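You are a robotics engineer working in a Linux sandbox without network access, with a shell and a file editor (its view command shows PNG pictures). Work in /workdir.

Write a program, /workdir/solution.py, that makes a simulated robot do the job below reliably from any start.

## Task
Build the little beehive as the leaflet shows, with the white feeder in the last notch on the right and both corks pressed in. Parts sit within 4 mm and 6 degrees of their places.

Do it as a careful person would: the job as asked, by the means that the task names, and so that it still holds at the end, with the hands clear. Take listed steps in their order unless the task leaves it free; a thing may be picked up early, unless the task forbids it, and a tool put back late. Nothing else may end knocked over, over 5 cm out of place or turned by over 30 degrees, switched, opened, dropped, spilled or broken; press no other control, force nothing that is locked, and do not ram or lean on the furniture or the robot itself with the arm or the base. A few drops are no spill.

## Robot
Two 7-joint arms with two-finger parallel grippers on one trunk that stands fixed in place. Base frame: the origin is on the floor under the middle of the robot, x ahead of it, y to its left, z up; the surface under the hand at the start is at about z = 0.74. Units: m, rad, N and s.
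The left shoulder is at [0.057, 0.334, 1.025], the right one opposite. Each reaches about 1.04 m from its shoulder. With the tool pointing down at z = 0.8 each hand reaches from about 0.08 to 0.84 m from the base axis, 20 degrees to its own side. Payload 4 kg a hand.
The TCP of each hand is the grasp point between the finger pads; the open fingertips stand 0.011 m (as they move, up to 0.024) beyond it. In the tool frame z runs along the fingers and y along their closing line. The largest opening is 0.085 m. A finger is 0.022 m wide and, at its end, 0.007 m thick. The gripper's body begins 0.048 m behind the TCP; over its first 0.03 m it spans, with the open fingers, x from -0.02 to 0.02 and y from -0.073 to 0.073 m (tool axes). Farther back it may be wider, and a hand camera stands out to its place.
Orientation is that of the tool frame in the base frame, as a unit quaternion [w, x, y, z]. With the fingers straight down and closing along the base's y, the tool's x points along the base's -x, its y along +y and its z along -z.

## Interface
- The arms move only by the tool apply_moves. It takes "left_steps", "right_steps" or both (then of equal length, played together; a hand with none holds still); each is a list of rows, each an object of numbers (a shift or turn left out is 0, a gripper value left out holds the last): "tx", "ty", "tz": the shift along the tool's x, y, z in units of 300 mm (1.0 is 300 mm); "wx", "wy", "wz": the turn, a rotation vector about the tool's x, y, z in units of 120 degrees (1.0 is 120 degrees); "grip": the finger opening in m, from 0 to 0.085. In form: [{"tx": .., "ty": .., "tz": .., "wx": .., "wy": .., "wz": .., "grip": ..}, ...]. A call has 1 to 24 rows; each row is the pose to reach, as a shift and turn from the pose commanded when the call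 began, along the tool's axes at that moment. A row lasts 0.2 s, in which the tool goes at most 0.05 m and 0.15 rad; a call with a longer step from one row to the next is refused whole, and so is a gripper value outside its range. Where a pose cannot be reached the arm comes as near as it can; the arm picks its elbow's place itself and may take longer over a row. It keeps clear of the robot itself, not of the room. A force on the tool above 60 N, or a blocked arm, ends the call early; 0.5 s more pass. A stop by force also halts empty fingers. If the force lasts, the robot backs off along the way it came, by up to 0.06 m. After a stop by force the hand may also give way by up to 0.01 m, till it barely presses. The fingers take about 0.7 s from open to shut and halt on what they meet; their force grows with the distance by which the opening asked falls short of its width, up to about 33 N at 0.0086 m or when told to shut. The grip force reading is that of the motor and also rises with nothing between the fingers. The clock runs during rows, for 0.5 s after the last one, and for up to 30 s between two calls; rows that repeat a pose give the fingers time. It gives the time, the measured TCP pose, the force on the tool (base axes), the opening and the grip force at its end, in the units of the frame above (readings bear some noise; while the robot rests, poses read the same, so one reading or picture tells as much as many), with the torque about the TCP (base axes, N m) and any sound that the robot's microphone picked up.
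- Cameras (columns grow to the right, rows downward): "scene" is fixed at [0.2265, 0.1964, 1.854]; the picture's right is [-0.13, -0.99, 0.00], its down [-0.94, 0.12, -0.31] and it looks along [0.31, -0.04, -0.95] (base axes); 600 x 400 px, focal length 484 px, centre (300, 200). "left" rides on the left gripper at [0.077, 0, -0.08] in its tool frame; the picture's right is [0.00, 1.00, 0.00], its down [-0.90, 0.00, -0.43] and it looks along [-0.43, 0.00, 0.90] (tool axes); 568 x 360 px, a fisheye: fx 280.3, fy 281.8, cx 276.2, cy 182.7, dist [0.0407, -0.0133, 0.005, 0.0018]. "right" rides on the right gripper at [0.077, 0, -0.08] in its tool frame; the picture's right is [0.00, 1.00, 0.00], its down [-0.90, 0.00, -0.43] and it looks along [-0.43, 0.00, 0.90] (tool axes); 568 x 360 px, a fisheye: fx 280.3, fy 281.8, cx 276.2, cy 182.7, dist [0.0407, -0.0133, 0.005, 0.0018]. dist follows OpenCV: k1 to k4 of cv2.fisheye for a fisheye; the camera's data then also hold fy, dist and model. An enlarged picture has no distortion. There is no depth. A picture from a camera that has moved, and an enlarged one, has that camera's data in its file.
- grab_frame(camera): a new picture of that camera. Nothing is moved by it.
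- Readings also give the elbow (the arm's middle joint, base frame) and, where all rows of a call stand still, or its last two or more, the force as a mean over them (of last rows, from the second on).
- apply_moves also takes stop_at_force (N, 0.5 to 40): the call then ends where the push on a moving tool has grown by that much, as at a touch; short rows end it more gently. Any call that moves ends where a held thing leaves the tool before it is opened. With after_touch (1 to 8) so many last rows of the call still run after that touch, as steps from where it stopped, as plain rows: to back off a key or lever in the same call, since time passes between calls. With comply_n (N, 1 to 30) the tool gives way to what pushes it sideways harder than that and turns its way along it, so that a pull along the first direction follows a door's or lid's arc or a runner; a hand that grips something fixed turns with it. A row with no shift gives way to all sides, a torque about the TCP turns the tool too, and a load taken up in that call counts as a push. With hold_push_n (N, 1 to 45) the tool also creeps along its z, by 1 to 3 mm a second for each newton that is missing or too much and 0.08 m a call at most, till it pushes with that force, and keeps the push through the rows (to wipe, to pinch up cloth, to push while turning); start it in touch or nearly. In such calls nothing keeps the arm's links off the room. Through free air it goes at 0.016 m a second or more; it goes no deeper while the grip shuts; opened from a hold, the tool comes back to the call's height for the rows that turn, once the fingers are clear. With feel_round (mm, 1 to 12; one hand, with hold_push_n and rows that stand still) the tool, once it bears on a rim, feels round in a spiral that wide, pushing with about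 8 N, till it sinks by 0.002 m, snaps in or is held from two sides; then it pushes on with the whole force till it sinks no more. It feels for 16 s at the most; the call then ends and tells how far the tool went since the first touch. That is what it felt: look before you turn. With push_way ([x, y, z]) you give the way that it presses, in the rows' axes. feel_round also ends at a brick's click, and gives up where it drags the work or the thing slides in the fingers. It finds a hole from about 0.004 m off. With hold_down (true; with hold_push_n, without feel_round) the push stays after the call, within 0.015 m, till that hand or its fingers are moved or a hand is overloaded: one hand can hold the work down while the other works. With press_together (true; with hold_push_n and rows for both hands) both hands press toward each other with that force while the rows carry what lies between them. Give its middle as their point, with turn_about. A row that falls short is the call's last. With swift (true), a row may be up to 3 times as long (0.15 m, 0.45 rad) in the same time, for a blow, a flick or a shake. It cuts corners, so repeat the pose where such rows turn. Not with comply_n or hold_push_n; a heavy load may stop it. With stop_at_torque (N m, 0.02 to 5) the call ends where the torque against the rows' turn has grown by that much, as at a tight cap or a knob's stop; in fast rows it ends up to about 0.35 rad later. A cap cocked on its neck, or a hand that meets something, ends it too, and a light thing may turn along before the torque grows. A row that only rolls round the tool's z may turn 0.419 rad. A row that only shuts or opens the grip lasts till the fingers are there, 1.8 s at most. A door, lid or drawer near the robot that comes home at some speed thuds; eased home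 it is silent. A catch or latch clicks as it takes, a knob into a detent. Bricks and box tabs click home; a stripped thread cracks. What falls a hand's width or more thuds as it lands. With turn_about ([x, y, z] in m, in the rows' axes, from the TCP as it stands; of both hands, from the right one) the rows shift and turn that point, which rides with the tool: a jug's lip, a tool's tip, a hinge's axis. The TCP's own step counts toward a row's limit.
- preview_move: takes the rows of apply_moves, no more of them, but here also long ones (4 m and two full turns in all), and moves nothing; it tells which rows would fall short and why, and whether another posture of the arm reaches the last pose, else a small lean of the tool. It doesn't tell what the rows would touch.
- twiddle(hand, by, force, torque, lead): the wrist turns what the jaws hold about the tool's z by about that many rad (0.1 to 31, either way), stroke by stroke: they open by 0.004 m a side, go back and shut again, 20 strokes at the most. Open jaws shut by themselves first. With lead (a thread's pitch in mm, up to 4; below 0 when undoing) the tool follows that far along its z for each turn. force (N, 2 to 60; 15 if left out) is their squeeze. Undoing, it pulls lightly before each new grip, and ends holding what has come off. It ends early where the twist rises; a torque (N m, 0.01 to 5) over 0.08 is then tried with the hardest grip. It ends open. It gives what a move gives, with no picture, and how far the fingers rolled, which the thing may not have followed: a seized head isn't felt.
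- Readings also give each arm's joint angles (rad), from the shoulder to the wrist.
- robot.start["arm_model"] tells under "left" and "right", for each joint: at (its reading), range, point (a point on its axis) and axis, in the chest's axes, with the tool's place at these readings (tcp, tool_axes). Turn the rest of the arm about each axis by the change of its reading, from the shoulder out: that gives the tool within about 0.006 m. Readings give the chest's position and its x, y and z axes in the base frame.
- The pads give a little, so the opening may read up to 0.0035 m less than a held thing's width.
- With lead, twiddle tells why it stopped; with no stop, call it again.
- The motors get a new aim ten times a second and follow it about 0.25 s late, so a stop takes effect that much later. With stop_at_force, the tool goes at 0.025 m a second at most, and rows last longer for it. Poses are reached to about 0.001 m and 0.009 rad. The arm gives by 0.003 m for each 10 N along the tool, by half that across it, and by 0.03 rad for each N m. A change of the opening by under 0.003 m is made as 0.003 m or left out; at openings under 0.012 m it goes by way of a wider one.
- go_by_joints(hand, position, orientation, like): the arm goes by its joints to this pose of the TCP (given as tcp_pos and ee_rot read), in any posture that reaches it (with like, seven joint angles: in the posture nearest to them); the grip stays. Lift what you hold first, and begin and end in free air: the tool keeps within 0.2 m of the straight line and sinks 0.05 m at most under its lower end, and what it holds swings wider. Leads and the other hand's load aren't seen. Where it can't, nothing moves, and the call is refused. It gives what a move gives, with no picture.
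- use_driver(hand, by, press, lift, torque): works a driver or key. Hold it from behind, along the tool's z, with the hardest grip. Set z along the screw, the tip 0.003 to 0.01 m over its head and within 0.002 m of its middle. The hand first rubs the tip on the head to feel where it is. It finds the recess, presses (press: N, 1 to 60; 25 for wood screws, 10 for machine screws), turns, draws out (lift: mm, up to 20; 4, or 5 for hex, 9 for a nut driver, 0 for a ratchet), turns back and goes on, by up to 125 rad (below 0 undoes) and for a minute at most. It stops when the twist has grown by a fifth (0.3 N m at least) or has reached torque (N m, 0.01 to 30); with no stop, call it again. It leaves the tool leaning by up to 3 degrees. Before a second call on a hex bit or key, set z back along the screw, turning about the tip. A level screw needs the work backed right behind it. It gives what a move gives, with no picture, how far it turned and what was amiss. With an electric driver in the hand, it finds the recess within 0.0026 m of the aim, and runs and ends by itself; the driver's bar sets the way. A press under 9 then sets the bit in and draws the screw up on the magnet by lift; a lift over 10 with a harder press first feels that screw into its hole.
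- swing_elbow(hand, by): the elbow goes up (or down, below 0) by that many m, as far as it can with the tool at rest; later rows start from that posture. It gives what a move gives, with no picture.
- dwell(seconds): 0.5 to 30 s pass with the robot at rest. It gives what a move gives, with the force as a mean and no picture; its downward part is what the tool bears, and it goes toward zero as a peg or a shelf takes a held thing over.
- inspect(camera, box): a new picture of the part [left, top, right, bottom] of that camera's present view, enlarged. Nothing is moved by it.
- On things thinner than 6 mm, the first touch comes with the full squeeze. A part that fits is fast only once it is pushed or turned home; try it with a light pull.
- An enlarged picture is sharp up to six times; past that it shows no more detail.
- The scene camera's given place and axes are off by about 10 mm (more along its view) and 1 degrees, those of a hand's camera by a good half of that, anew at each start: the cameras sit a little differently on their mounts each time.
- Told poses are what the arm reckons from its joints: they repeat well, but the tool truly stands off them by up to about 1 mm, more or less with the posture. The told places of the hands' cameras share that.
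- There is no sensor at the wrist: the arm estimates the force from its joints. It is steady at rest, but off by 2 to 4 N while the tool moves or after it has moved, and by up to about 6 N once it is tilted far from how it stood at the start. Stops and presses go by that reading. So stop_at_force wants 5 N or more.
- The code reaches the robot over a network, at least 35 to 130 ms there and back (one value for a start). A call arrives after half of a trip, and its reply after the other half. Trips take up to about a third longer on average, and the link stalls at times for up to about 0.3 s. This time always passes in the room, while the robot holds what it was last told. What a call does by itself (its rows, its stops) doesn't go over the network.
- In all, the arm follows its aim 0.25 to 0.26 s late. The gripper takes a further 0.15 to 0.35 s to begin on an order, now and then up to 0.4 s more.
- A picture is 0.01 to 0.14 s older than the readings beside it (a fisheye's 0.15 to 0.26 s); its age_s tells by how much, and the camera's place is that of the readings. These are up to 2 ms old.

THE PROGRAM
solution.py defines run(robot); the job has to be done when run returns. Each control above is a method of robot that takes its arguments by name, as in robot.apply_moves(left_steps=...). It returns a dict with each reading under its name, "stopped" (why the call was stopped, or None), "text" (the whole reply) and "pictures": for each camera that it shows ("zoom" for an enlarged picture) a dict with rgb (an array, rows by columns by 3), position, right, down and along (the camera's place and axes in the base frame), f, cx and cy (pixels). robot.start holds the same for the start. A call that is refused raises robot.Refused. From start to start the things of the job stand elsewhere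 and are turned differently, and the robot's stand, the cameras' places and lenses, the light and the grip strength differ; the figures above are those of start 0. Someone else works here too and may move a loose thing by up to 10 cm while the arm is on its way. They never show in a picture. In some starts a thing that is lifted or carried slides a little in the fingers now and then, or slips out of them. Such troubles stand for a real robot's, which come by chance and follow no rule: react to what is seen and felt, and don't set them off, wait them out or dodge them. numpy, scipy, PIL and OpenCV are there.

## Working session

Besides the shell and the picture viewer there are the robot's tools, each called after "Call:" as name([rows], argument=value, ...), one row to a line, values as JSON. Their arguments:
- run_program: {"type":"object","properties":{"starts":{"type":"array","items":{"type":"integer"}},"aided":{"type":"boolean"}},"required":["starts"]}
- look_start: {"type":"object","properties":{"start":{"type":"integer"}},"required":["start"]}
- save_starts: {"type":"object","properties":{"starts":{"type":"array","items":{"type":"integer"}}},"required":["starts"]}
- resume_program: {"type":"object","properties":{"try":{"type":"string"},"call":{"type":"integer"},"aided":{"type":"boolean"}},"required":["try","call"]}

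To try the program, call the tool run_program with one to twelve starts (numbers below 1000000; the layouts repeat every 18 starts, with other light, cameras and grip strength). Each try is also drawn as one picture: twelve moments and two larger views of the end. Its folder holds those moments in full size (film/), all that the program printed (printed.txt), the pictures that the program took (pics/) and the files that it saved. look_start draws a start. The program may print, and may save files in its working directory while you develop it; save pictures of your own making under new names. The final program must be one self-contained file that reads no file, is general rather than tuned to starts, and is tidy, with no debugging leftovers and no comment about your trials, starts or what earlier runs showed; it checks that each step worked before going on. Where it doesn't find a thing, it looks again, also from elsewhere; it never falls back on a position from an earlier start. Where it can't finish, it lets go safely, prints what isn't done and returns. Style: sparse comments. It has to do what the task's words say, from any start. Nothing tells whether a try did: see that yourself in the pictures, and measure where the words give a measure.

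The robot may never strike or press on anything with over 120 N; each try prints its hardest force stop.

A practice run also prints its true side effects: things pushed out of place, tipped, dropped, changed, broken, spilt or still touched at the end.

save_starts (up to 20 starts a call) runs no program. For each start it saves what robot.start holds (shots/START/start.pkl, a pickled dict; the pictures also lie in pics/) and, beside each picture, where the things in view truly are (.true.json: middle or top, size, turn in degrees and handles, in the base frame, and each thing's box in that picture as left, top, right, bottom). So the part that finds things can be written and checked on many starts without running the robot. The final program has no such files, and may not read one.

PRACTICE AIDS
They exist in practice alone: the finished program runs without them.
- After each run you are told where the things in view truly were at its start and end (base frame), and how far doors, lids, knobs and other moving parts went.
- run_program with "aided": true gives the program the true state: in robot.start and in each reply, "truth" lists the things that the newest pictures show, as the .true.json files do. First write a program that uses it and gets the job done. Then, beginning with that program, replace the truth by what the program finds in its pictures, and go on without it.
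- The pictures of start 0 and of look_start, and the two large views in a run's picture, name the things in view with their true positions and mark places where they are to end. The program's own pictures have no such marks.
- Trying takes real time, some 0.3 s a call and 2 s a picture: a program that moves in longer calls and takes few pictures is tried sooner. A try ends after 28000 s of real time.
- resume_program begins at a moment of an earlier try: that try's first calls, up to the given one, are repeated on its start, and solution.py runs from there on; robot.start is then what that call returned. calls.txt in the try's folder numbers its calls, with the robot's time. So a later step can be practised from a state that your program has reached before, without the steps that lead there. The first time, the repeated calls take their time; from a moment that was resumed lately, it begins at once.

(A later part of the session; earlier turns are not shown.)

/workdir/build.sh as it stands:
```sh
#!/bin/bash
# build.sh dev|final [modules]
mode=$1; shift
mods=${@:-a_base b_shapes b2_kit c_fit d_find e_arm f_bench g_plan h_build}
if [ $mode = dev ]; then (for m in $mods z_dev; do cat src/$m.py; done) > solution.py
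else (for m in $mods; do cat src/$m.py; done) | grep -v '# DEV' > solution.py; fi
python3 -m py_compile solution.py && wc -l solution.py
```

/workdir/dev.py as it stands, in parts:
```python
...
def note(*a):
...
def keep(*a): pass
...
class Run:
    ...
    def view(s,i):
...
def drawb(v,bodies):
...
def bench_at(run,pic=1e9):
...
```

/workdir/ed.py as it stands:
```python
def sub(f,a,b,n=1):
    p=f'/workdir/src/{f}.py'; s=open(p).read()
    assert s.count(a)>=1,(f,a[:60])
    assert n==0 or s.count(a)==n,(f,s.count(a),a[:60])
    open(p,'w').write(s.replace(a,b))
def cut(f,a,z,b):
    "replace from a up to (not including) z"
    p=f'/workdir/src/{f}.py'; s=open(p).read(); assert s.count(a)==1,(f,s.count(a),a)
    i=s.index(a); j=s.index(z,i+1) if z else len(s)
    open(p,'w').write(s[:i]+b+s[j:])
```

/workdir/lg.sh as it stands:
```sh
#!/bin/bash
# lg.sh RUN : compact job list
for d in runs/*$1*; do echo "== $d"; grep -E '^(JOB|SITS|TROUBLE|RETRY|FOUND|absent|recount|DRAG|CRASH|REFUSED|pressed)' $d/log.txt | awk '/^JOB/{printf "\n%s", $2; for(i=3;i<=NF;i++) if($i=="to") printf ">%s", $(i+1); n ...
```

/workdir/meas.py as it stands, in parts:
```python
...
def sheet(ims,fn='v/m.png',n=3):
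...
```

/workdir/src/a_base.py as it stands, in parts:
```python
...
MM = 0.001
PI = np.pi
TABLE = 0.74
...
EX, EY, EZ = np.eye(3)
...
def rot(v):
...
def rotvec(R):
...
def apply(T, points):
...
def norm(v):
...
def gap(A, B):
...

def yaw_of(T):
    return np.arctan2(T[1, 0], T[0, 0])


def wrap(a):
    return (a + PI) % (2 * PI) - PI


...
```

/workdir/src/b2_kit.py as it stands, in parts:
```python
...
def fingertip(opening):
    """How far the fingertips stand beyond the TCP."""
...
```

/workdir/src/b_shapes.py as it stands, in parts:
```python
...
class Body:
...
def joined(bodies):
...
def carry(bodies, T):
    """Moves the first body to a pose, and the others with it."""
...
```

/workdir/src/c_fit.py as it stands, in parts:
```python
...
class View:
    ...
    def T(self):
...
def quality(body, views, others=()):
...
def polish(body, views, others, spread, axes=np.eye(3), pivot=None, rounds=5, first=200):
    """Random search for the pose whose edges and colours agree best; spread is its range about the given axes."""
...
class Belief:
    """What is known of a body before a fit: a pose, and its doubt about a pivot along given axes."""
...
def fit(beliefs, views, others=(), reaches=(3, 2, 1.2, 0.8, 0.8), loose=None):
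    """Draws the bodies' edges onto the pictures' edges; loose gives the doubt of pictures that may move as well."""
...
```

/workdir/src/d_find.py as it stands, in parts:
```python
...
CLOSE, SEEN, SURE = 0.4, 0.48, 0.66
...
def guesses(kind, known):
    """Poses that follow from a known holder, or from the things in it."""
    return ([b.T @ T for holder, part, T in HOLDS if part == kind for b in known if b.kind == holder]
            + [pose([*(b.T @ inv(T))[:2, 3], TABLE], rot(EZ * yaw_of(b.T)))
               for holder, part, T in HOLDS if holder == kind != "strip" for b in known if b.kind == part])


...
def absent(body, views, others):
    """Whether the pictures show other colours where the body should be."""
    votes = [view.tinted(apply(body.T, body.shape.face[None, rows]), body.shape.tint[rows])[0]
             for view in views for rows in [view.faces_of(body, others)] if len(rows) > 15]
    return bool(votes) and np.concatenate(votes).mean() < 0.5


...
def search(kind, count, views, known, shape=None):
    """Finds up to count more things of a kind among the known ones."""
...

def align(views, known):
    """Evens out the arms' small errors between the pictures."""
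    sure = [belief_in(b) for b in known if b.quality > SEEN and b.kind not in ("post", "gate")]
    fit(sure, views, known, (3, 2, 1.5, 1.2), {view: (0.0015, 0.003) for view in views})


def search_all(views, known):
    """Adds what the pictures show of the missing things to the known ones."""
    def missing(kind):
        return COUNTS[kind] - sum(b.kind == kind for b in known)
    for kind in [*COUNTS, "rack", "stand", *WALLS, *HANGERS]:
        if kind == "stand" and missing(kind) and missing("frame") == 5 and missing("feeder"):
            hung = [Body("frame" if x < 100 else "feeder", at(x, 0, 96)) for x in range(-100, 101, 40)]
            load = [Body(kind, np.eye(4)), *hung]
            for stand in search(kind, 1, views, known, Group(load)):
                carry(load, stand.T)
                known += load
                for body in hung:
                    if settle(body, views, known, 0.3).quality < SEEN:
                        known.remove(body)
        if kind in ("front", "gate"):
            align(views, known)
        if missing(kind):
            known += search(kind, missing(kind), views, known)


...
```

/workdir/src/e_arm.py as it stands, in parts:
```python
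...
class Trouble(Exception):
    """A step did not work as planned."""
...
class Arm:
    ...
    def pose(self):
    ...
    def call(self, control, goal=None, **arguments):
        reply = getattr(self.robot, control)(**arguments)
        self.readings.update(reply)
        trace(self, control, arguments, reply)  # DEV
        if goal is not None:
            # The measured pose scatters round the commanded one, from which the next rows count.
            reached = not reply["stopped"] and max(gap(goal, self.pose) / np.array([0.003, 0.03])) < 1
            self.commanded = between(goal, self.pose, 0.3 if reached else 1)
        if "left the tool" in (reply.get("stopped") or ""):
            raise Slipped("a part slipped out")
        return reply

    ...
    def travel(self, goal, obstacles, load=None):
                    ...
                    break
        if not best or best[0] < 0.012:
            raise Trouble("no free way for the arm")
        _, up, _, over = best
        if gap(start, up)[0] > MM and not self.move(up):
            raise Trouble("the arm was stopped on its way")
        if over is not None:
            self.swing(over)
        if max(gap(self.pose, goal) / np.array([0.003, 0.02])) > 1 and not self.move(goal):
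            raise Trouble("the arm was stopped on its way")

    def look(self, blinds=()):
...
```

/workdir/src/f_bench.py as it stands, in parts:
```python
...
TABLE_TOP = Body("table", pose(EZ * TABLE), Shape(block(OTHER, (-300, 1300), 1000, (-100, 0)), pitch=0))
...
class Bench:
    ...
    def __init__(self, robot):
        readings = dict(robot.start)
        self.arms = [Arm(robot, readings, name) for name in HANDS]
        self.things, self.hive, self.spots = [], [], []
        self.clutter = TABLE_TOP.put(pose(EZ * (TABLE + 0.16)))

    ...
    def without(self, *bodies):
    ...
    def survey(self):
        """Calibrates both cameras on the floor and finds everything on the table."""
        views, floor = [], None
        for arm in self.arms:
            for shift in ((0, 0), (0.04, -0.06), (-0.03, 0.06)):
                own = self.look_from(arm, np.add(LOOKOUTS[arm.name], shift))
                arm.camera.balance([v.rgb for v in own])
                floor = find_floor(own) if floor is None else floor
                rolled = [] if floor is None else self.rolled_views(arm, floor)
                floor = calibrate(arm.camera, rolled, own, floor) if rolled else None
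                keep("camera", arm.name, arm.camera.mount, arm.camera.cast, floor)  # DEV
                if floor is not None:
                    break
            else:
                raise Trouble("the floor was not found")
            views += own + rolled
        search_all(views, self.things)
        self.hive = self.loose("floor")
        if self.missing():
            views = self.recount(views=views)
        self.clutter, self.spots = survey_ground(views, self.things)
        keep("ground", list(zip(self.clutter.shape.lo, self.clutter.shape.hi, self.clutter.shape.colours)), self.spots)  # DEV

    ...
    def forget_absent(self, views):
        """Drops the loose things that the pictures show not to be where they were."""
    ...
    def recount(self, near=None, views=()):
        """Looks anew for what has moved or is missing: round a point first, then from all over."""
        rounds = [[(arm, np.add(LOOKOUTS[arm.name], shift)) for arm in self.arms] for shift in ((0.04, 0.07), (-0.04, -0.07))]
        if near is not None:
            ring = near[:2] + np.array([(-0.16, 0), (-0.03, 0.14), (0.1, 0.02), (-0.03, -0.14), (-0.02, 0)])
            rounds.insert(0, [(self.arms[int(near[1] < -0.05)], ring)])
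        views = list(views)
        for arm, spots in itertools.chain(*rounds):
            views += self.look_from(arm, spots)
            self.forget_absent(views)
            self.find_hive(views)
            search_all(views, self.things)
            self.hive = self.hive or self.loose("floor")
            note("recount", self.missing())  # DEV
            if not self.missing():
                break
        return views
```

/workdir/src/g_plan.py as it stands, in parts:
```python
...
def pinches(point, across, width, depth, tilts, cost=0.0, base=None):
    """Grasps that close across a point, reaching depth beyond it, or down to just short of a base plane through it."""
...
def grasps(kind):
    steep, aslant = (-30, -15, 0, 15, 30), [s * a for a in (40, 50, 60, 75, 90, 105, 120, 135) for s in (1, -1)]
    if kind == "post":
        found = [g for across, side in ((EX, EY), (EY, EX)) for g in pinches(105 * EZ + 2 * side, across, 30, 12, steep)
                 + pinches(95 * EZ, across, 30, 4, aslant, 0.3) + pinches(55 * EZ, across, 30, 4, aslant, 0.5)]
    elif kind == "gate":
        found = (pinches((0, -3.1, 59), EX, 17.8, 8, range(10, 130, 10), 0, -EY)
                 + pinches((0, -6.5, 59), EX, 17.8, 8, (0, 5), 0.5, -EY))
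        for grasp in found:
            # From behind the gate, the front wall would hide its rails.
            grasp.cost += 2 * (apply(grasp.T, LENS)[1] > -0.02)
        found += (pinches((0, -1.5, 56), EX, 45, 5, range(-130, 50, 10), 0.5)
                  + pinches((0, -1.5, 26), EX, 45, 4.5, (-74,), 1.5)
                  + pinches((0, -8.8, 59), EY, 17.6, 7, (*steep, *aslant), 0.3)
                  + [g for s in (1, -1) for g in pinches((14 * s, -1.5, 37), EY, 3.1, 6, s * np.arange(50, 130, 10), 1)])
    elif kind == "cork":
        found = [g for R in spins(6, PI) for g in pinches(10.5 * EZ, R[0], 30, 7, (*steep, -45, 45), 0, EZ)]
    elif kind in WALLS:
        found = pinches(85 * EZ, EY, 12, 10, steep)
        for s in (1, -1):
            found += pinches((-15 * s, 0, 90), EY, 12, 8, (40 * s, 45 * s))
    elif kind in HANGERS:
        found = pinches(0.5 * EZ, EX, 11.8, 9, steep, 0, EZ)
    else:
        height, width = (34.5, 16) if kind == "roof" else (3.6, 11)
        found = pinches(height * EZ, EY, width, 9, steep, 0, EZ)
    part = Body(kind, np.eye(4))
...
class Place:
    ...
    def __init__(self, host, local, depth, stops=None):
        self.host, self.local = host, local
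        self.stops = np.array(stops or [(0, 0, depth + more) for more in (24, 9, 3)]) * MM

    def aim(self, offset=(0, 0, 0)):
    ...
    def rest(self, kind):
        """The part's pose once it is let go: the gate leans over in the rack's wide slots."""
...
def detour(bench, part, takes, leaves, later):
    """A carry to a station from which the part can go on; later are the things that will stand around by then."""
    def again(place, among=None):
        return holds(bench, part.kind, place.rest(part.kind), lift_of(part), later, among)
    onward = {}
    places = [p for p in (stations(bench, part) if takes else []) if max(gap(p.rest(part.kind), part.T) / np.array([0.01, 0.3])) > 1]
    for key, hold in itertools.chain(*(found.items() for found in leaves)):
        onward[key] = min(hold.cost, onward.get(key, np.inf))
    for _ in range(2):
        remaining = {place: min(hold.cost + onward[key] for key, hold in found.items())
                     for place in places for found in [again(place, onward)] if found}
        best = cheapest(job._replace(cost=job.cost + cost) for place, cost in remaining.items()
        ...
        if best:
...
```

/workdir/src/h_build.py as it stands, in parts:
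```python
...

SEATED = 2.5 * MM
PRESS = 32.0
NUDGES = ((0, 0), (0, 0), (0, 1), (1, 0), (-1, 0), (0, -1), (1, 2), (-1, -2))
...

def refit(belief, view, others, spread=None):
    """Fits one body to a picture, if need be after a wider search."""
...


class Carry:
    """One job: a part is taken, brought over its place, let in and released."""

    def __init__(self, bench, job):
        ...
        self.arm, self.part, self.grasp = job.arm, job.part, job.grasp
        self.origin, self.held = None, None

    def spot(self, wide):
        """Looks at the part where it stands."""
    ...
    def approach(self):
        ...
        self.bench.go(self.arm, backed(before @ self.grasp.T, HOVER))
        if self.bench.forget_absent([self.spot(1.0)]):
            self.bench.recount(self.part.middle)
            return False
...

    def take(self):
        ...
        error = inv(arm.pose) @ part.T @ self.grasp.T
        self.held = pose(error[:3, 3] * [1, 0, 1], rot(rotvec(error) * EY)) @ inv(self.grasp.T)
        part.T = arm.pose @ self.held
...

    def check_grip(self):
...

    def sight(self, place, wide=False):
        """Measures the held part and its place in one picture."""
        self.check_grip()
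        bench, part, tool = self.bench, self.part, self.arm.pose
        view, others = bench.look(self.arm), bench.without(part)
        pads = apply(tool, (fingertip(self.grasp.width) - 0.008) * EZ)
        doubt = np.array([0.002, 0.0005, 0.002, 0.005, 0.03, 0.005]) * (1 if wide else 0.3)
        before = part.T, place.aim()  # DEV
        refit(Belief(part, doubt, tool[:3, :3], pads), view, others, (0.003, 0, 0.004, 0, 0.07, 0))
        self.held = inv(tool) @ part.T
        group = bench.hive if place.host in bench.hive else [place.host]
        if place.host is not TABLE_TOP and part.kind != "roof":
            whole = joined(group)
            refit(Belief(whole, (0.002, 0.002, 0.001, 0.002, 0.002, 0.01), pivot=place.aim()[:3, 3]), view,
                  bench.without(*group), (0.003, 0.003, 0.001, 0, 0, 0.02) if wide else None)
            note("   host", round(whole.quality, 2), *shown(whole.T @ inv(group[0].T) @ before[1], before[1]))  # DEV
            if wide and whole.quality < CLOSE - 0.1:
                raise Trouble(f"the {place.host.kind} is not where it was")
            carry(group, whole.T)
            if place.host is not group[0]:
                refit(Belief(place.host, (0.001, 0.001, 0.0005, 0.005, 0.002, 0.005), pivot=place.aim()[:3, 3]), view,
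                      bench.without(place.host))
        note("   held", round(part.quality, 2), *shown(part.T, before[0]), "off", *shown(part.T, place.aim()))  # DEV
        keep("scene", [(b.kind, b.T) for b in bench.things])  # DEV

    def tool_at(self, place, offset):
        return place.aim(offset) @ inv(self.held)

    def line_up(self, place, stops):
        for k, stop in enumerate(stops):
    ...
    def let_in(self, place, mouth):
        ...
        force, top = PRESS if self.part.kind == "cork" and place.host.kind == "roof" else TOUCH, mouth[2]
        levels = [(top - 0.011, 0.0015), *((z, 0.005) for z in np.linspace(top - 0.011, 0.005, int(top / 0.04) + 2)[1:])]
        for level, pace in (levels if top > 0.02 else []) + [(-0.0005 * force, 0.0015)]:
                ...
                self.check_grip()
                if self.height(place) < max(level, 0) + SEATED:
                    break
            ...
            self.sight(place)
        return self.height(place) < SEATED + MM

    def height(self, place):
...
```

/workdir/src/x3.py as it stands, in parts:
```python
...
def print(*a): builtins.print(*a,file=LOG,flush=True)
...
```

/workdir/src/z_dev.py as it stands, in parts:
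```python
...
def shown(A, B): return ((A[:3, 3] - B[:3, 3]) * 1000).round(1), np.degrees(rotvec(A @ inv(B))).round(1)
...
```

```bash
cd /workdir; cat > t20.py <<'EOF'
exec(open('dev.py').read())
ims=[]
for pic in (93,):
    r,b=bench_at('014_start14',pic); v=r.view(pic); part=[x for x in b.things if x.kind=='back'][0]; T0=part.T; others=b.without(part)
    ims.append(drawb(v,[part]))
    tool=v.tool; pads=apply(tool,(fingertip(.012)-.008)*EZ)
    for k in(1,2,3,4):
        part.T=T0; polish(part,[v],others,np.array((0.003,0,0.004,0,0.07,0))*k,tool[:3,:3],pads,first=600*k,rounds=5+k//2)
        fit([Belief(part,[0.002, 0.0005, 0.002, 0.005, 0.03, 0.005],tool[:3,:3],pads)],[v],others,(2,1.5,1,.7,.7))
        print(k,quality(part,[v],others),(apply(part.T@inv(T0),pads)-pads)*1000,np.degrees(rotvec(part.T@inv(T0))))
    ims.append(drawb(v,[part]))
sheet(ims)
EOF
timeout 100 python3 t20.py; sed -n 425,438p runs/014_start14/log.txt | cut -c1-130
```

```text
1 0.8752573690102775 [ -0.38  -0.29 -17.61] [-0.31  1.11 -0.1 ]
2 0.8753070453410761 [ -0.39  -0.29 -17.62] [-0.31  1.11 -0.1 ]
3 0.874746012055863 [ -0.42  -0.29 -17.67] [-0.33  1.19 -0.1 ]
4 0.8753171992060684 [ -0.39  -0.29 -17.62] [-0.31  1.12 -0.1 ]
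   #282 pic 91
spot back 0.89 [ 0.3 -1.3 -0.5] [ 0.   5.6 -0.2]
   #283 504s/530 l grip 0.036 [446.7 386.5 935.7] F [-0.1  2.8 -0.8] o 0.0359
   #284 507s/531 l move stop_at_f=7.0 [466.3 384.5 885.4] F [-0.9  2.3  0.4] o 0.0359
   #285 pic 92
spot back 0.91 [ 0.8 -0.1 -0.1] [-0.  -0.5  0. ]
   #286 508s/533 l move stop_at_f=7.0 [465.5 385.  879.9] F [-0.1  1.1 -0.7] o 0.0359
   #287 510s/534 l move stop_at_f=7.0 [465.7 385.  858. ] F [-0.6  2.3  0.8] o 0.0359
   #288 512s/535 l move stop_at_f=7.0 [466.  384.7 845.9] F [-1.7  0.6  0.7] o 0.0359
   #289 513s/536 l grip 0.000 [466.2 384.7 846.3] F [0.3 1.9 0.5] o 0.0118
   #290 516s/538 l move stop_at_f=12 [466.  384.9 891.6] F [ 0.9 -0.5 -0.9] o 0.0118
   #291 517s/540 l move [ 465.5  385.  1001.8] F [-0.6 -0.7 -2.3] o 0.0118
   #292 520s/542 l jgo [ 522.1  193.5 1045.3] F [ 0.4  1.5 -1.4] o 0.0118 q [ 0.28  0.42 -0.02  1.32  0.01  1.4  -0.58]
   #293 521s/543 l move [ 522.   194.6 1010.7] F [-1.1  2.2 -1.9] o 0.0118
```

View /workdir/v/m.png

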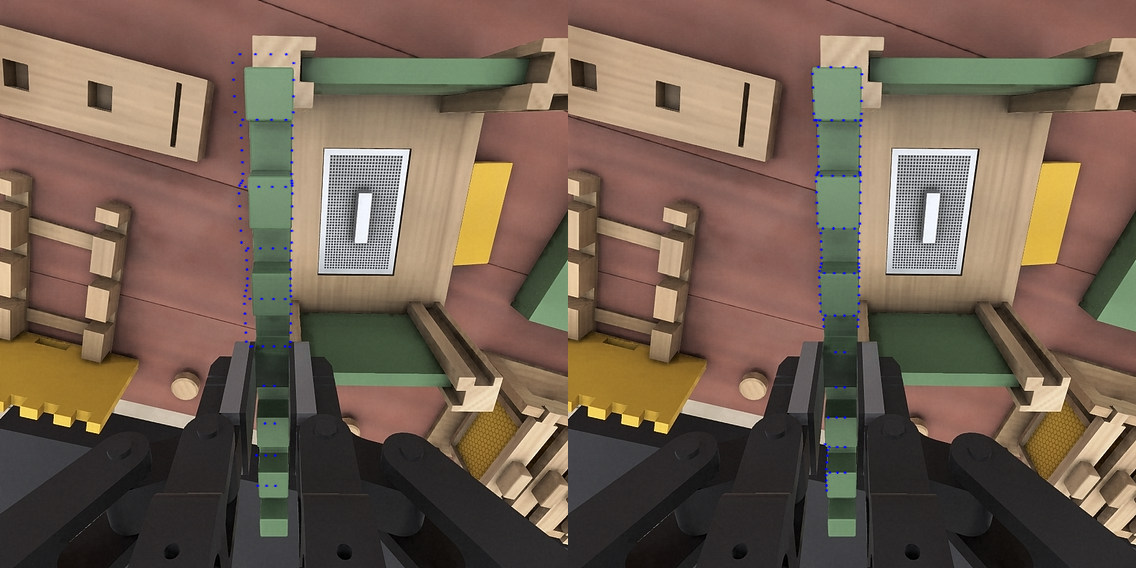

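```bash
cd /workdir; grep -h SITS runs/014_*/log.txt | awk '{k=$2; $1=$2=$3=$4=$5=""; a[k]=a[k] $0} END{for(k in a) print k,a[k]}' | tr -s ' ' | cut -c1-400; for s in 2 7 8 14; do awk '/^JOB/{k=$2} /held/{if(!(k in m)||$2<m[k])m[k]=$2} /host/{if(!(k in h)||$2<h[k])h[k]=$2} END{for(k in m) printf "%s %s/%s; ",k,m[k],h[k]; print ""}' runs/014_start$s/log.txt; done; awk '/^JOB frame/{n++} n==2' runs/014_start2/log.txt | cut -c1-130 | grep -v -E ' pic |host' | sed -n 10,36p
```

```text
side [0.84] [0.83] [0.88] [0.84] [0.88] [0.85] [0.8] [0.82]
front [0.87, 0.77] [0.88, 0.83] [0.91, 0.81] [0.91, 0.87]
screen [0.9] [0.91] [0.91] [0.84]
gate [0.8] [0.78] [0.79] [0.73]
back [0.88] [0.89] [0.88] [0.86]
frame [0.9] [0.87] [0.89] [0.89] [0.88] [0.89] [0.89] [0.88] [0.89] [0.83]
post [0.79, 0.39, 0.55, 0.57] [0.79, 0.38, 0.54, 0.56] [0.81, 0.46, 0.42, 0.64] [0.8, 0.56, 0.55, 0.38] [0.78, 0.62, 0.4, 0.41] [0.85, 0.64, 0.61, 0.44] [0.81, 0.6, 0.58, 0.42] [0.77, 0.48, 0.42, 0.6] [0.83, 0.44, 0.42, 0.65] [0.86, 0.47, 0.64, 0.64] [0.85, 0.58, 0.44, 0.52] [0.83, 0.55, 0.43, 0.44] [0.81, 0.57, 0.55, 0.41] [0.77, 0.42, 0.46, 0.47] [0.84, 0.6, 0.59, 0.43] [0.65, 0.49, 0.29, 0.31]
side 0.74/0.73; front 0.7/0.75; screen 0.85/0.85; gate 0.7/0.69; back 0.56/0.73; frame 0.72/0.72; post 0.69/0.74; 
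side 0.72/0.75; front 0.4/0.71; screen 0.63/0.85; gate 0.72/0.67; back 0.85/0.77; frame 0.82/0.73; post 0.65/0.76; 
side 0.71/0.71; front 0.84/0.64; screen 0.82/0.86; gate 0.73/0.71; back 0.76/0.75; frame 0.74/0.69; post 0.62/0.68; 
side 0.76/0.78; front 0.5/0.72; screen 0.83/0.86; gate 0.75/0.73; back 0.27/0.66; frame 0.33/0.59; post 0.64/0.68; 
   #476 827s/925 l grip 0.000 [ 349.9 -169.   865.5] F [ 1.  -1.6  1.3] o 0.012
   #477 833s/931 l move stop_at_f=12 [ 349.8 -168.6  981.5] F [ 1.6 -1.6 -0.7] o 0.012
   #478 833s/932 l move stop_at_f=12 [ 349.9 -168.3  985.3] F [ 0.5 -1.6 -0.9] o 0.012
   #479 834s/933 l move [ 349.5 -168.  1020.3] F [ 1.4 -1.5 -0.7] o 0.012
   #480 837s/937 l jgo [ 520.6   93.9 1089.8] F [ 1.7 -1.8 -0.2] o 0.012 q [ 0.49  0.51  0.03  1.04 -0.02  1.6  -0.46]
   #481 838s/938 l move [ 519.9   93.4 1019.1] F [ 1.3 -2.7  1.1] o 0.012
   held 0.8 [ 0.   0.1 -0.4] [0.  0.2 0. ] off [  0.    0.9 123.8] [-0.3  0.   0.1]
   #483 843s/945 l move stop_at_f=7.0 [520.1  91.6 933.4] F [ 0.3 -1.8  0.8] o 0.012
   held 0.75 [-0.   0.3 -0.1] [ 0.  -0.1  0.1] off [ 0.4 -0.6 38.2] [ 0.2 -0.4 -0. ]
   #485 845s/948 l move stop_at_f=7.0 [519.9  92.2 917.1] F [ 1.8 -0.8  1. ] o 0.012
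   held 0.72 [-0.  -0.3 -0.2] [-0.   0.1 -0.1] off [-0.1 -0.5 21.7] [-0.2  0.1  0.1]
   #487 847s/952 l move stop_at_f=7.0 [520.3  92.8 908. ] F [-0.1 -2.   0.2] o 0.012
   held 0.72 [-0.   0.1  0. ] [0.  0.1 0. ] off [ 0.3  0.1 12.6] [-0.2  0.2  0. ]
   #489 850s/958 l move stop_at_f=7.0 [520.2  92.4 898.1] F [ 2.4 -2.1  1.4] o 0.012 STOP stopped in row 11 (left hand): the force
   #490 852s/961 l move stop_at_f=12.0 [520.5  92.5 898. ] F [ 1.1 -1.4 11.1] o 0.012
RETRY frame 0.0026200792017539998
   #491 857s/967 l move stop_at_f=15 [ 519.1   92.4 1009.5] F [ 1.8 -2.1 -0.7] o 0.012
   #492 858s/968 l move stop_at_f=15 [ 520.4   92.2 1020.4] F [ 1.1 -1.9  0.1] o 0.012
   held 0.76 [-0.1  0.2 -2.2] [ 0. -0.  0.] off [  0.5  -0.2 122.8] [0.  0.1 0. ]
   #494 864s/976 l move stop_at_f=7.0 [520.2  92.5 935.3] F [ 1.  -1.6  0.6] o 0.012
   held 0.86 [ 0.3 -0.1 -0. ] [-0.  0. -0.] off [ 0.7 -0.1 37.8] [ 0.1 -0.5 -0. ]
   #496 866s/980 l move stop_at_f=7.0 [520.2  92.6 919.1] F [ 1.6 -1.4  0.2] o 0.012
   held 0.77 [-0.2  0.1 -0.1] [ 0.  -0.1  0. ] off [ 0.3 -0.1 21.8] [-0.2 -0.1  0. ]
   #498 867s/983 l move stop_at_f=7.0 [520.3  92.6 910.4] F [ 1.2 -1.7 -0.4] o 0.012
   held 0.81 [ 0.  0. -0.] [ 0.  -0.1  0. ] off [ 0.5 -0.2 12.9] [-0.1 -0.1  0. ]
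   #500 869s/986 l move stop_at_f=7.0 [519.7  93.3 910.5] F [ 1.1 -2.2 -1. ] o 0.012
   held 0.81 [ 0.1 -0.1  0. ] [-0. -0. -0.] off [ 0.   0.8 13.1] [-0.1 -0.2  0.1]
```

```bash
cd /workdir; python3 - <<'EOF'
import sys; sys.path.insert(0,'/workdir')
from ed import *
cut('h_build','def refit(','class Carry','''def refit(belief, view, others, spreads=()):
    """Fits one body to a picture; as long as the fit is poor, after ever wider searches."""
    body, start, trials = belief.body, belief.body.T, []
    for k, spread in enumerate([None, *spreads]):
        if k and max(trial[0] for trial in trials) > 0.8 - 0.04 * k:
            break
        body.T = start
        if k:
            polish(body, [view], others, spread, belief.axes, belief.pivot, 4 + k, 800 * k)
            belief = Belief(body, belief.doubt, belief.axes, belief.pivot)
        fit([belief], [view], others, (2, 1.5, 1, 0.7, 0.7))
        trials.append((quality(body, [view], others) - 0.04 * bool(k), body.T))
    body.quality, body.T = max(trials, key=lambda trial: trial[0])


''')
cut('h_build','    def sight(','    def tool_at(','''    def sight(self, place, wide=False):
        """Measures the held part, which may have slid, and its place in one picture."""
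        self.check_grip()
        bench, part, tool = self.bench, self.part, self.arm.pose
        view = bench.look(self.arm)
        pads = apply(tool, (fingertip(self.grasp.width) - 0.008) * EZ)
        before = part.T, place.aim()  # DEV
        refit(Belief(part, IN_HAND, tool[:3, :3], pads, tool @ self.taken), view, bench.without(part), SLIDES)
        self.held = inv(tool) @ part.T
        if apart(self.held, self.taken, 0.003, 0.04):
            note("SLID", part.kind, *shown(self.held @ self.grasp.T, self.taken @ self.grasp.T))  # DEV
            self.taken = self.held
        group = bench.hive if place.host in bench.hive else [place.host]
        if place.host is not TABLE_TOP and part.kind != "roof":
            whole = joined(group)
            refit(Belief(whole, ON_TABLE, pivot=place.aim()[:3, 3], T=levelled(whole.T)), view, bench.without(*group),
                  [(0.003, 0.003, 0, 0, 0, 0.02)] * wide)
            note("   host", round(whole.quality, 2), *shown(whole.T @ inv(group[0].T) @ before[1], before[1]))  # DEV
            if wide and whole.quality < CLOSE - 0.05:
                raise Trouble(f"the {place.host.kind} is not where it was")
            carry(group, whole.T)
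            if place.host is not group[0]:
                refit(Belief(place.host, (0.001, 0.001, 0.0002, 0.003, 0.001, 0.005), pivot=place.aim()[:3, 3]), view,
                      bench.without(place.host))
        note("   held", round(part.quality, 2), *shown(part.T, before[0]), "off", *shown(part.T, place.aim()))  # DEV
        keep("scene", [(b.kind, b.T) for b in bench.things])  # DEV
        keep("held", part.kind, self.held, self.taken, self.grasp.width)  # DEV

''')
sub('h_build','self.origin, self.held = None, None','self.origin, self.taken, self.held = None, None, None')
sub('h_build','        self.held = pose(error','        self.taken = self.held = pose(error')
sub('h_build','''SEATED = 2.5 * MM
''','''IN_HAND, ON_TABLE = (0.0015, 0.0005, 0.001, 0.005, 0.02, 0.005), (0.002, 0.002, 0.0008, 0.002, 0.002, 0.01)
SLIDES = [k * np.array([0.003, 0, 0.004, 0, 0.06, 0]) for k in (1, 2.5, 4)]
''')
sub('h_build','max(level, 0) + SEATED:','max(level, 0) + slack:')
sub('h_build','return self.height(place) < SEATED + MM','return self.height(place) < slack + MM')
sub('h_build','''        levels = [(top''','''        slack = 0.0025 if self.part.kind == "screen" else 0.004
        levels = [(top''')
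sub('a_base','''def yaw_of(T):''','''def apart(A, B, far, angle):
    return bool(np.any(np.greater(gap(A, B), (far, angle))))


def yaw_of(T):''')
sub('a_base','''def wrap(a):
    return (a + PI) % (2 * PI) - PI
''','''def levelled(T):
    return pose([*T[:2, 3], TABLE], rot(EZ * yaw_of(T)))
''')
sub('e_arm','max(gap(goal, self.pose) / np.array([0.003, 0.03])) < 1','not apart(goal, self.pose, 0.003, 0.03)')
sub('e_arm','max(gap(self.pose, goal) / np.array([0.003, 0.02])) > 1','apart(self.pose, goal, 0.003, 0.02)')
sub('g_plan','max(gap(p.rest(part.kind), part.T) / np.array([0.01, 0.3])) > 1','apart(p.rest(part.kind), part.T, 0.01, 0.3)')
sub('d_find','''[pose([*(b.T @ inv(T))[:2, 3], TABLE], rot(EZ * yaw_of(b.T)))
               for holder''','''[levelled(b.T @ inv(T))
               for holder''')
sub('g_plan','for more in (24, 9, 3)','for more in (30, 9, 3)')
sub('g_plan','pinches(105 * EZ + 2 * side, across, 30, 12, steep)','pinches(98 * EZ + 2 * side, across, 30, 14, steep)')
sub('g_plan','pinches(85 * EZ, EY, 12, 10, steep)','pinches(78 * EZ, EY, 12, 14, steep) + pinches(85 * EZ, EY, 12, 10, steep, 0.5)')
# absent / approach loop / hive kept in recount
sub('d_find','''    return bool(votes) and np.concatenate(votes).mean() < 0.5
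''','''    return bool(votes) and np.concatenate(votes).mean() < 0.5 and quality(body, views, others) < 0.25
''')
sub('f_bench','''            search_all(views, self.things)
            self.hive = self.hive or''','''            search_all(views, self.things, self.hive)
            self.hive = self.hive or''')
sub('d_find','def align(views, known):','def align(views, known, built):')
sub('d_find','if b.quality > SEEN and b.kind not in ("post", "gate")]','if b.quality > SEEN and b.kind not in ("post", "gate") and b not in built]')
sub('d_find','def search_all(views, known):','def search_all(views, known, built=()):')
sub('d_find','align(views, known)\n','align(views, known, built)\n')
sub('f_bench','self.things, self.hive, self.spots = [], [], []','self.things, self.hive, self.spots, self.recounted = [], [], [], False')
sub('f_bench','        views = list(views)\n','        views, self.recounted = list(views), True\n')
sub('h_build','''        if self.bench.forget_absent([self.spot(1.0)]):
''','''        view, trusted, self.bench.recounted = self.spot(1.0), self.bench.recounted, False
        if not trusted and self.bench.forget_absent([view]):
''')
EOF
echo 'def wrap(a): return (a + np.pi) % (2 * np.pi) - np.pi' >> dev.py
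cat > t21.py <<'EOF'
# slides: in-hand pose at each sight vs. the first logged
exec(open('dev.py').read())
import re
for run in sys.argv[1:]:
    r=Run(run); L=open(r.dir+'/log.txt').read().split('\nJOB ')[1:]; S={k[0]:k[2] for k in r.K if k[1]=='scene'}; out=[]
    for job in L:
        kind=job.split()[0]; pics=[int(x) for x in re.findall(r'pic (\d+)\n(?:   host.*\n)?   held',job)]
        if not pics: continue
        m=re.search(r'held \S+ \[(.*?)\] \[(.*?)\]',job); d0=np.array(m[1].split(),float)*MM; w0=np.radians(np.array(m[2].split(),float))
        taken=None
        for p in (pics[0],pics[-1]):
            v=r.view(p); B=[Body(k,T) for k,T in S[p]]; part=min([b for b in B if b.kind==kind],key=lambda b:norm(b.middle-v.tool[:3,3])); tool=v.tool
            if taken is None: taken=inv(tool)@pose(part.T[:3,3]-d0,rot(-w0)@part.T[:3,:3])
            part.T=tool@taken; pads=apply(tool,.016*EZ); t0=time.time()
            refit(Belief(part,IN_HAND,tool[:3,:3],pads),v,[b for b in B if b is not part],SLIDES)
            D=inv(tool)@part.T@inv(taken); d=(apply(D,.016*EZ)-.016*EZ)*1000
            if norm(d)>2.5 or norm(rotvec(D))>.04 or part.quality<.66: out.append(f'{kind}@{p} q{part.quality:.2f} {d.round(0)} {np.degrees(rotvec(D))[1]:.0f}deg {time.time()-t0:.1f}s')
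    print(run,*out,sep='\n  ',flush=True)
EOF
timeout 500 python3 t21.py 014_start2 014_start7 014_start8 014_start14 012_start2 012_start7 012_start8 012_start14
```

```text
014_start2
  back@88 q0.83 [ 0.  0. 14.] 0deg 0.1s
  back@98 q0.78 [ 0.  0. 11.] 0deg 0.1s
  gate@123 q0.75 [-12.   0.  20.] 22deg 0.1s
  gate@132 q0.73 [-3. -0.  1.] 5deg 0.1s
  gate@139 q0.84 [-4. -0.  3.] 6deg 0.1s
014_start7
  gate@133 q0.74 [-2.  0.  3.] 1deg 0.1s
014_start8
  gate@190 q0.84 [-4.  0.  4.] 3deg 0.1s
014_start14
  screen@24 q0.82 [-0.  0.  7.] -0deg 0.1s
  screen@27 q0.76 [0. 0. 5.] -0deg 0.1s
  back@93 q0.83 [-0.  0. 18.] -0deg 0.1s
  back@129 q0.78 [-0. -0. 17.] -3deg 0.1s
  gate@156 q0.74 [-2.  1.  2.] -1deg 0.1s
  gate@162 q0.74 [-4.  0.  4.] -0deg 0.1s
012_start2
  post@31 q0.78 [-0.  0.  3.] 0deg 0.1s
  post@35 q0.71 [-1. -0.  3.] 1deg 0.1s
  back@119 q0.77 [ 0.  0. -0.] -4deg 0.1s
  gate@162 q0.85 [-5. -0.  4.] 3deg 0.1s
012_start7
  post@40 q0.59 [ 0. -0. -1.] 0deg 0.2s
012_start8
  gate@137 q0.85 [-5. -0.  4.] 3deg 0.1s
012_start14
  post@49 q0.84 [0. 1. 3.] 1deg 0.1s
  post@53 q0.78 [0. 0. 3.] 1deg 0.1s
  gate@158 q0.00 [-0.  0.  0.] 0deg 0.0s
```

```bash
cd /workdir; sed -i 's/|DRAG|/|DRAG|SLID|/' lg.sh; ./build.sh dev; (timeout 400 python3 t15.py 0 17 > /tmp/a.txt 2>&1 & timeout 400 python3 t15.py 1 9 >/tmp/b.txt 2>&1; wait); cat /tmp/a.txt /tmp/b.txt | tail -20 | cut -c1-200
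```

```text
1899 solution.py
The hive is built.
0 794 51 {}
The hive is built.
17 860 67 {}
The hive is built.
1 861 72 {}
The hive is built.
9 794 74 {}
```

Call:
run_program(starts=[0,1,3,9], aided=true)

```text
start 0: the program ran to its end; ended at 1662 s after 868 calls; force stops 0; side effects: none; picture: runs/015_start0/film.png
truly, at the start (base frame, m): hive floor middle [0.605, 0.081, 0.753], turned -179.0 degrees; floor screen middle [0.426, 0.102, 0.748], turned -97.0 degrees; corner post middle [0.571, 0.518, 0.807], turned -38.0 degrees; corner post middle [0.378, 0.358, 0.807], turned -165.0 degrees; corner post middle [0.735, 0.544, 0.807], turned 83.0 degrees; corner post middle [0.482, 0.496, 0.807], turned -48.0 degrees; hive front middle [0.454, 0.357, 0.796], turned -95.0 degrees; hive back middle [0.607, 0.345, 0.796], turned -95.0 degrees; hive side middle [0.507, 0.353, 0.796], turned -95.0 degrees; hive side middle [0.557, 0.349, 0.796], turned -95.0 degrees; entrance gate middle [0.656, -0.062, 0.749], turned 88.0 degrees; comb frame middle [0.461, -0.131, 0.804], turned -90.0 degrees; comb frame middle [0.461, -0.171, 0.804], turned -90.0 degrees; comb frame middle [0.461, -0.211, 0.804], turned -90.0 degrees; comb frame middle [0.461, -0.251, 0.804], turned -90.0 degrees; comb frame middle [0.46, -0.291, 0.804], turned -90.0 degrees
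truly, at the end (base frame, m): hive floor middle [0.606, 0.081, 0.753], turned -179.0 degrees; floor screen middle [0.606, 0.063, 0.768], turned -179.0 degrees; corner post middle [0.51, -0.006, 0.819], turned 1.0 degrees; corner post middle [0.702, 0.132, 0.819], turned -179.0 degrees; corner post middle [0.704, -0.004, 0.819], turned 91.0 degrees; corner post middle [0.508, 0.13, 0.819], turned -89.0 degrees; hive front middle [0.606, 0.137, 0.816], turned -179.0 degrees; hive back middle [0.607, -0.008, 0.816], turned -179.0 degrees; hive side middle [0.706, 0.064, 0.816], turned -89.0 degrees; hive side middle [0.506, 0.061, 0.816], turned -89.0 degrees; entrance gate middle [0.61, 0.248, 0.749], turned 179.0 degrees; comb frame middle [0.677, 0.064, 0.834], turned -180.0 degrees; comb frame middle [0.648, 0.063, 0.834], turned 0.0 degrees; comb frame middle [0.621, 0.063, 0.834], turned -179.0 degrees; hive roof middle [0.606, 0.063, 0.89], turned -179.0 degrees; feed hole cork middle [0.675, 0.098, 0.899], turned -154.0 degrees
The hive is built.

start 1: the program ran to its end; ended at 1247 s after 751 calls; force stops 0; side effects: none; picture: runs/015_start1/film.png
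truly, at the start (base frame, m): hive floor middle [0.552, 0.1, 0.753], turned -90.0 degrees; floor screen middle [0.384, 0.123, 0.748], turned -79.0 degrees; corner post middle [0.584, 0.543, 0.807], turned -177.0 degrees; corner post middle [0.469, 0.27, 0.807], turned -31.0 degrees; corner post middle [0.556, 0.477, 0.755], turned -74.0 degrees; corner post middle [0.439, 0.601, 0.755], turned 91.0 degrees; hive front middle [0.364, 0.377, 0.796], turned -92.0 degrees; hive back middle [0.517, 0.369, 0.796], turned -91.0 degrees; hive side middle [0.417, 0.375, 0.796], turned -92.0 degrees; hive side middle [0.467, 0.373, 0.796], turned -92.0 degrees; entrance gate middle [0.727, 0.162, 0.743], turned 175.0 degrees; comb frame middle [0.41, -0.092, 0.804], turned -85.0 degrees; comb frame middle [0.414, -0.132, 0.804], turned -85.0 degrees; comb frame middle [0.417, -0.172, 0.804], turned -85.0 degrees; comb frame middle [0.42, -0.211, 0.804], turned -85.0 degrees; comb frame middle [0.424, -0.251, 0.804], turned -85.0 degrees
truly, at the end (base frame, m): hive floor middle [0.552, 0.1, 0.753], turned -90.0 degrees; floor screen middle [0.57, 0.1, 0.768], turned -90.0 degrees; corner post middle [0.638, 0.197, 0.819], turned -180.0 degrees; corner post middle [0.502, 0.197, 0.819], turned -90.0 degrees; corner post middle [0.502, 0.003, 0.819], turned 0.0 degrees; corner post middle [0.638, 0.002, 0.819], turned 90.0 degrees; hive front middle [0.496, 0.1, 0.816], turned -90.0 degrees; hive back middle [0.642, 0.1, 0.816], turned -90.0 degrees; hive side middle [0.571, 0.2, 0.816], turned -180.0 degrees; hive side middle [0.571, 0.0, 0.816], turned -180.0 degrees; entrance gate middle [0.484, 0.1, 0.8], turned -90.0 degrees; comb frame middle [0.571, 0.17, 0.834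], turned -90.0 degrees; comb frame middle [0.57, 0.142, 0.834], turned -90.0 degrees; comb frame middle [0.571, 0.115, 0.834], turned -90.0 degrees; hive roof middle [0.571, 0.099, 0.89], turned -90.0 degrees; feed hole cork middle [0.538, 0.169, 0.899], turned 131.0 degrees
The hive is built.

start 3: the program ran to its end; ended at 1262 s after 747 calls; force stops 0; side effects: none; picture: runs/015_start3/film.png
truly, at the start (base frame, m): hive floor middle [0.558, -0.031, 0.753], turned -88.0 degrees; floor screen middle [0.379, 0.011, 0.748], turned -97.0 degrees; corner post middle [0.697, 0.438, 0.807], turned 93.0 degrees; corner post middle [0.542, 0.452, 0.807], turned 42.0 degrees; corner post middle [0.511, 0.396, 0.807], turned 88.0 degrees; corner post middle [0.449, 0.155, 0.807], turned -15.0 degrees; hive front middle [0.393, 0.287, 0.796], turned -96.0 degrees; hive back middle [0.546, 0.271, 0.796], turned -96.0 degrees; hive side middle [0.446, 0.282, 0.796], turned -96.0 degrees; hive side middle [0.496, 0.277, 0.796], turned -96.0 degrees; entrance gate middle [0.344, 0.25, 0.743], turned -1.0 degrees; comb frame middle [0.397, -0.233, 0.804], turned -86.0 degrees; comb frame middle [0.4, -0.272, 0.804], turned -86.0 degrees; comb frame middle [0.403, -0.312, 0.804], turned -86.0 degrees; comb frame middle [0.406, -0.352, 0.804], turned -86.0 degrees; comb frame middle [0.409, -0.392, 0.804], turned -86.0 degrees
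truly, at the end (base frame, m): hive floor middle [0.558, -0.031, 0.753], turned -88.0 degrees; floor screen middle [0.576, -0.03, 0.768], turned -88.0 degrees; corner post middle [0.511, -0.129, 0.819], turned 2.0 degrees; corner post middle [0.505, 0.065, 0.819], turned -88.0 degrees; corner post middle [0.641, 0.069, 0.819], turned -178.0 degrees; corner post middle [0.647, -0.125, 0.819], turned 92.0 degrees; hive front middle [0.502, -0.032, 0.816], turned -88.0 degrees; hive back middle [0.648, -0.028, 0.816], turned -88.0 degrees; hive side middle [0.58, -0.13, 0.816], turned -178.0 degrees; hive side middle [0.573, 0.07, 0.816], turned -178.0 degrees; entrance gate middle [0.489, -0.033, 0.8], turned -88.0 degrees; comb frame middle [0.575, 0.041, 0.834], turned -88.0 degrees; comb frame middle [0.575, 0.013, 0.834], turned -88.0 degrees; comb frame middle [0.577, -0.015, 0.834], turned -88.0 degrees; comb frame middle [0.578, -0.071, 0.834], turned -88.0 degrees; hive roof middle [0.578, -0.03, 0.89], turned -88.0 degrees
The hive is built.

start 9: the program ran to its end; ended at 1265 s after 760 calls; force stops 0; side effects: none; picture: runs/015_start9/film.png
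truly, at the start (base frame, m): hive floor middle [0.499, 0.079, 0.753], turned -91.0 degrees; floor screen middle [0.322, 0.126, 0.748], turned -108.0 degrees; corner post middle [0.477, 0.519, 0.807], turned 112.0 degrees; corner post middle [0.645, 0.264, 0.807], turned 89.0 degrees; corner post middle [0.365, 0.496, 0.807], turned -89.0 degrees; corner post middle [0.672, 0.399, 0.807], turned -140.0 degrees; hive front middle [0.345, 0.374, 0.796], turned -91.0 degrees; hive back middle [0.498, 0.37, 0.796], turned -91.0 degrees; hive side middle [0.398, 0.372, 0.796], turned -91.0 degrees; hive side middle [0.448, 0.371, 0.796], turned -91.0 degrees; entrance gate middle [0.669, 0.104, 0.743], turned -40.0 degrees; comb frame middle [0.357, -0.131, 0.804], turned -89.0 degrees; comb frame middle [0.358, -0.171, 0.804], turned -89.0 degrees; comb frame middle [0.358, -0.211, 0.804], turned -89.0 degrees; comb frame middle [0.359, -0.251, 0.804], turned -89.0 degrees; comb frame middle [0.359, -0.291, 0.804], turned -89.0 degrees
truly, at the end (base frame, m): hive floor middle [0.499, 0.079, 0.753], turned -91.0 degrees; floor screen middle [0.517, 0.079, 0.768], turned -91.0 degrees; corner post middle [0.447, -0.017, 0.819], turned -1.0 degrees; corner post middle [0.583, -0.02, 0.819], turned 89.0 degrees; corner post middle [0.451, 0.177, 0.819], turned -91.0 degrees; corner post middle [0.587, 0.174, 0.819], turned 179.0 degrees; hive front middle [0.443, 0.079, 0.816], turned -91.0 degrees; hive back middle [0.588, 0.077, 0.816], turned -91.0 degrees; hive side middle [0.519, 0.178, 0.816], turned 179.0 degrees; hive side middle [0.515, -0.022, 0.816], turned 179.0 degrees; entrance gate middle [0.431, 0.079, 0.8], turned -91.0 degrees; comb frame middle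 [0.519, 0.148, 0.834], turned -91.0 degrees; comb frame middle [0.518, 0.12, 0.834], turned -91.0 degrees; hive roof middle [0.517, 0.078, 0.89], turned -91.0 degrees; feed hole cork middle [0.485, 0.148, 0.899], turned -71.0 degrees; feed hole cork middle [0.55, 0.007, 0.899], turned 174.0 degrees
The hive is built.
```

```bash
cd /workdir; ./lg.sh 015_ | sed 's/ ok([0-9.,]*)//g' | cut -c1-1500
```

```text
== runs/015_start0
 | FOUND roof 0.61 stand 0.00 frame 0.61 frame 0.61 frame 0.65 side 0.66 side 0.62 [];gate>table;screen;post;post;post;post | SLID post [0.9 0.1 3.4] [-0.  -0.7  0. ];side;side;back;front;gate>front | SLID gate [-8.2  0.  11.4] [-0.1 14.3  0.1] | SLID gate [ 1.7 -0.2 -3.1] [-0.1 -0.6  0.1] | TROUBLE the gate did not stay in its place | recount [];gate>table | SLID gate [-2.7  0.   3.3] [-0.  -1.8  0. ];gate>front | SLID gate [-8.9  0.6 11.4] [-0.1 13.6  0.1] | SLID gate [ 2.5 -0.1 -3.8] [-0.   0.7  0.1] | SLID gate [ 7.  -0.1 -8.8] [ -0.  -12.5  -0. ] | TROUBLE the gate did not stay in its place | recount [];gate>table;gate>front | SLID gate [-4.9  0.6  5.7] [-0.1 10.7  0. ];frame;frame;frame;frame | SLID frame [-1.6 -0.5 10.1] [ 0.   0.2 -0.1] | SLID frame [ 3.4 -0.3 -2.6] [ 0.  -0.2  0. ];frame | SLID frame [-1.7  0.2  7.6] [-0.   0.   0.1];feeder | SLID feeder [-1.2  0.3  6.5] [-0.   0.5  0.1];roof;cork>roof | SLID cork [ 1.  -0.  -3.7] [-0.  -1.2  0. ] | pressed [0.66  0.059 2.732];cork>roof | SLID cork [-0.6 -0.1 -0.7] [ 0.  -3.8 -0. ] | pressed [ 1.046 -1.094  3.906]
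== runs/015_start1
 | FOUND stand 0.00 side 0.49 [];gate>strip;screen;post;post;post;post>table;post;side | SLID side [-5.3 -0.3  3. ] [-0.1  0.7 -0.1];side;back;front | SLID front [ 0.6 -0.6  3. ] [ 0.  -0.1 -0.1];gate>front | SLID gate [-4.9 -0.   3.5] [ 0.1  1.1 -0. ];frame | SLID frame [-0.3 -0.4  4.8] [ 0.   1.5 -0.1];frame;frame;frame;frame | SLID frame [-0.5 -0.1  3.3] [ 0.   0.1 -0. ];feeder;roof;cork>roof | pressed [0.946 0.008 2.139];cork>roof | SLID cork [ 1.9 -0.8 -1. ] [ 0.  -2.7  0. ] | pressed [ 0.768 -0.888  2.939]
== runs/015_start3
 | FOUND stand 0.00 side 0.65 [];screen;post;post;post;post;side;side;back | SLID back [-1.1  0.5  2.8] [-0.   0.2  0.2] | SLID back [ 1.3  0.2 -3.4] [ 0.  -0.6 -0.1];front | DRAG [-0.012 -0.022  0.   ] | recount [];gate>rack;gate>front;gate>front | SLID gate [-5.  -0.   3.4] [-0.   3.1  0. ] | RETRY gate 0.03133158949037773;frame;frame | SLID frame [-0.2  0.5  3.2] [ 0.  -0.4 -0. ] | SLID frame [ 0.1 -0.2 -3.4] [ 0.1  0.5 -0.1];frame;frame;frame;feeder;roof;cork>roof | pressed [0.582 0.199 1.594];cork>roof | pressed [0.588 0.505 2.804]
== runs/015_start9
 | FOUND stand 0.00 [];screen;post;post;post;post;side;side;back;front;gate>table;gate>table;gate>strip | SLID gate [-4.1  0.3  3.3] [ 0.  -1.3 -0.2];gate>front;gate>front;frame;frame | SLID frame [-0.  -0.3  5.6] [ 0.   0.5 -0.1];frame;frame;frame | SLID frame [-0.8  0.2  4.9] [ 0.   1.6 -0.1];feeder;roof;cork>roof | SLID cork [ 0.1  0.1 -3.9] [-0.  -1.2 -0. ] | pressed [ 0.974 -0.643  3.781];cork>roof;cork>roof | SLID cork [ 5.3 -0.6 -7.3] [ -0.  -15.5  -0. ] | RETRY cork 0.005550046305332956 | pressed [ 0.054 -0.56   1.977]
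```

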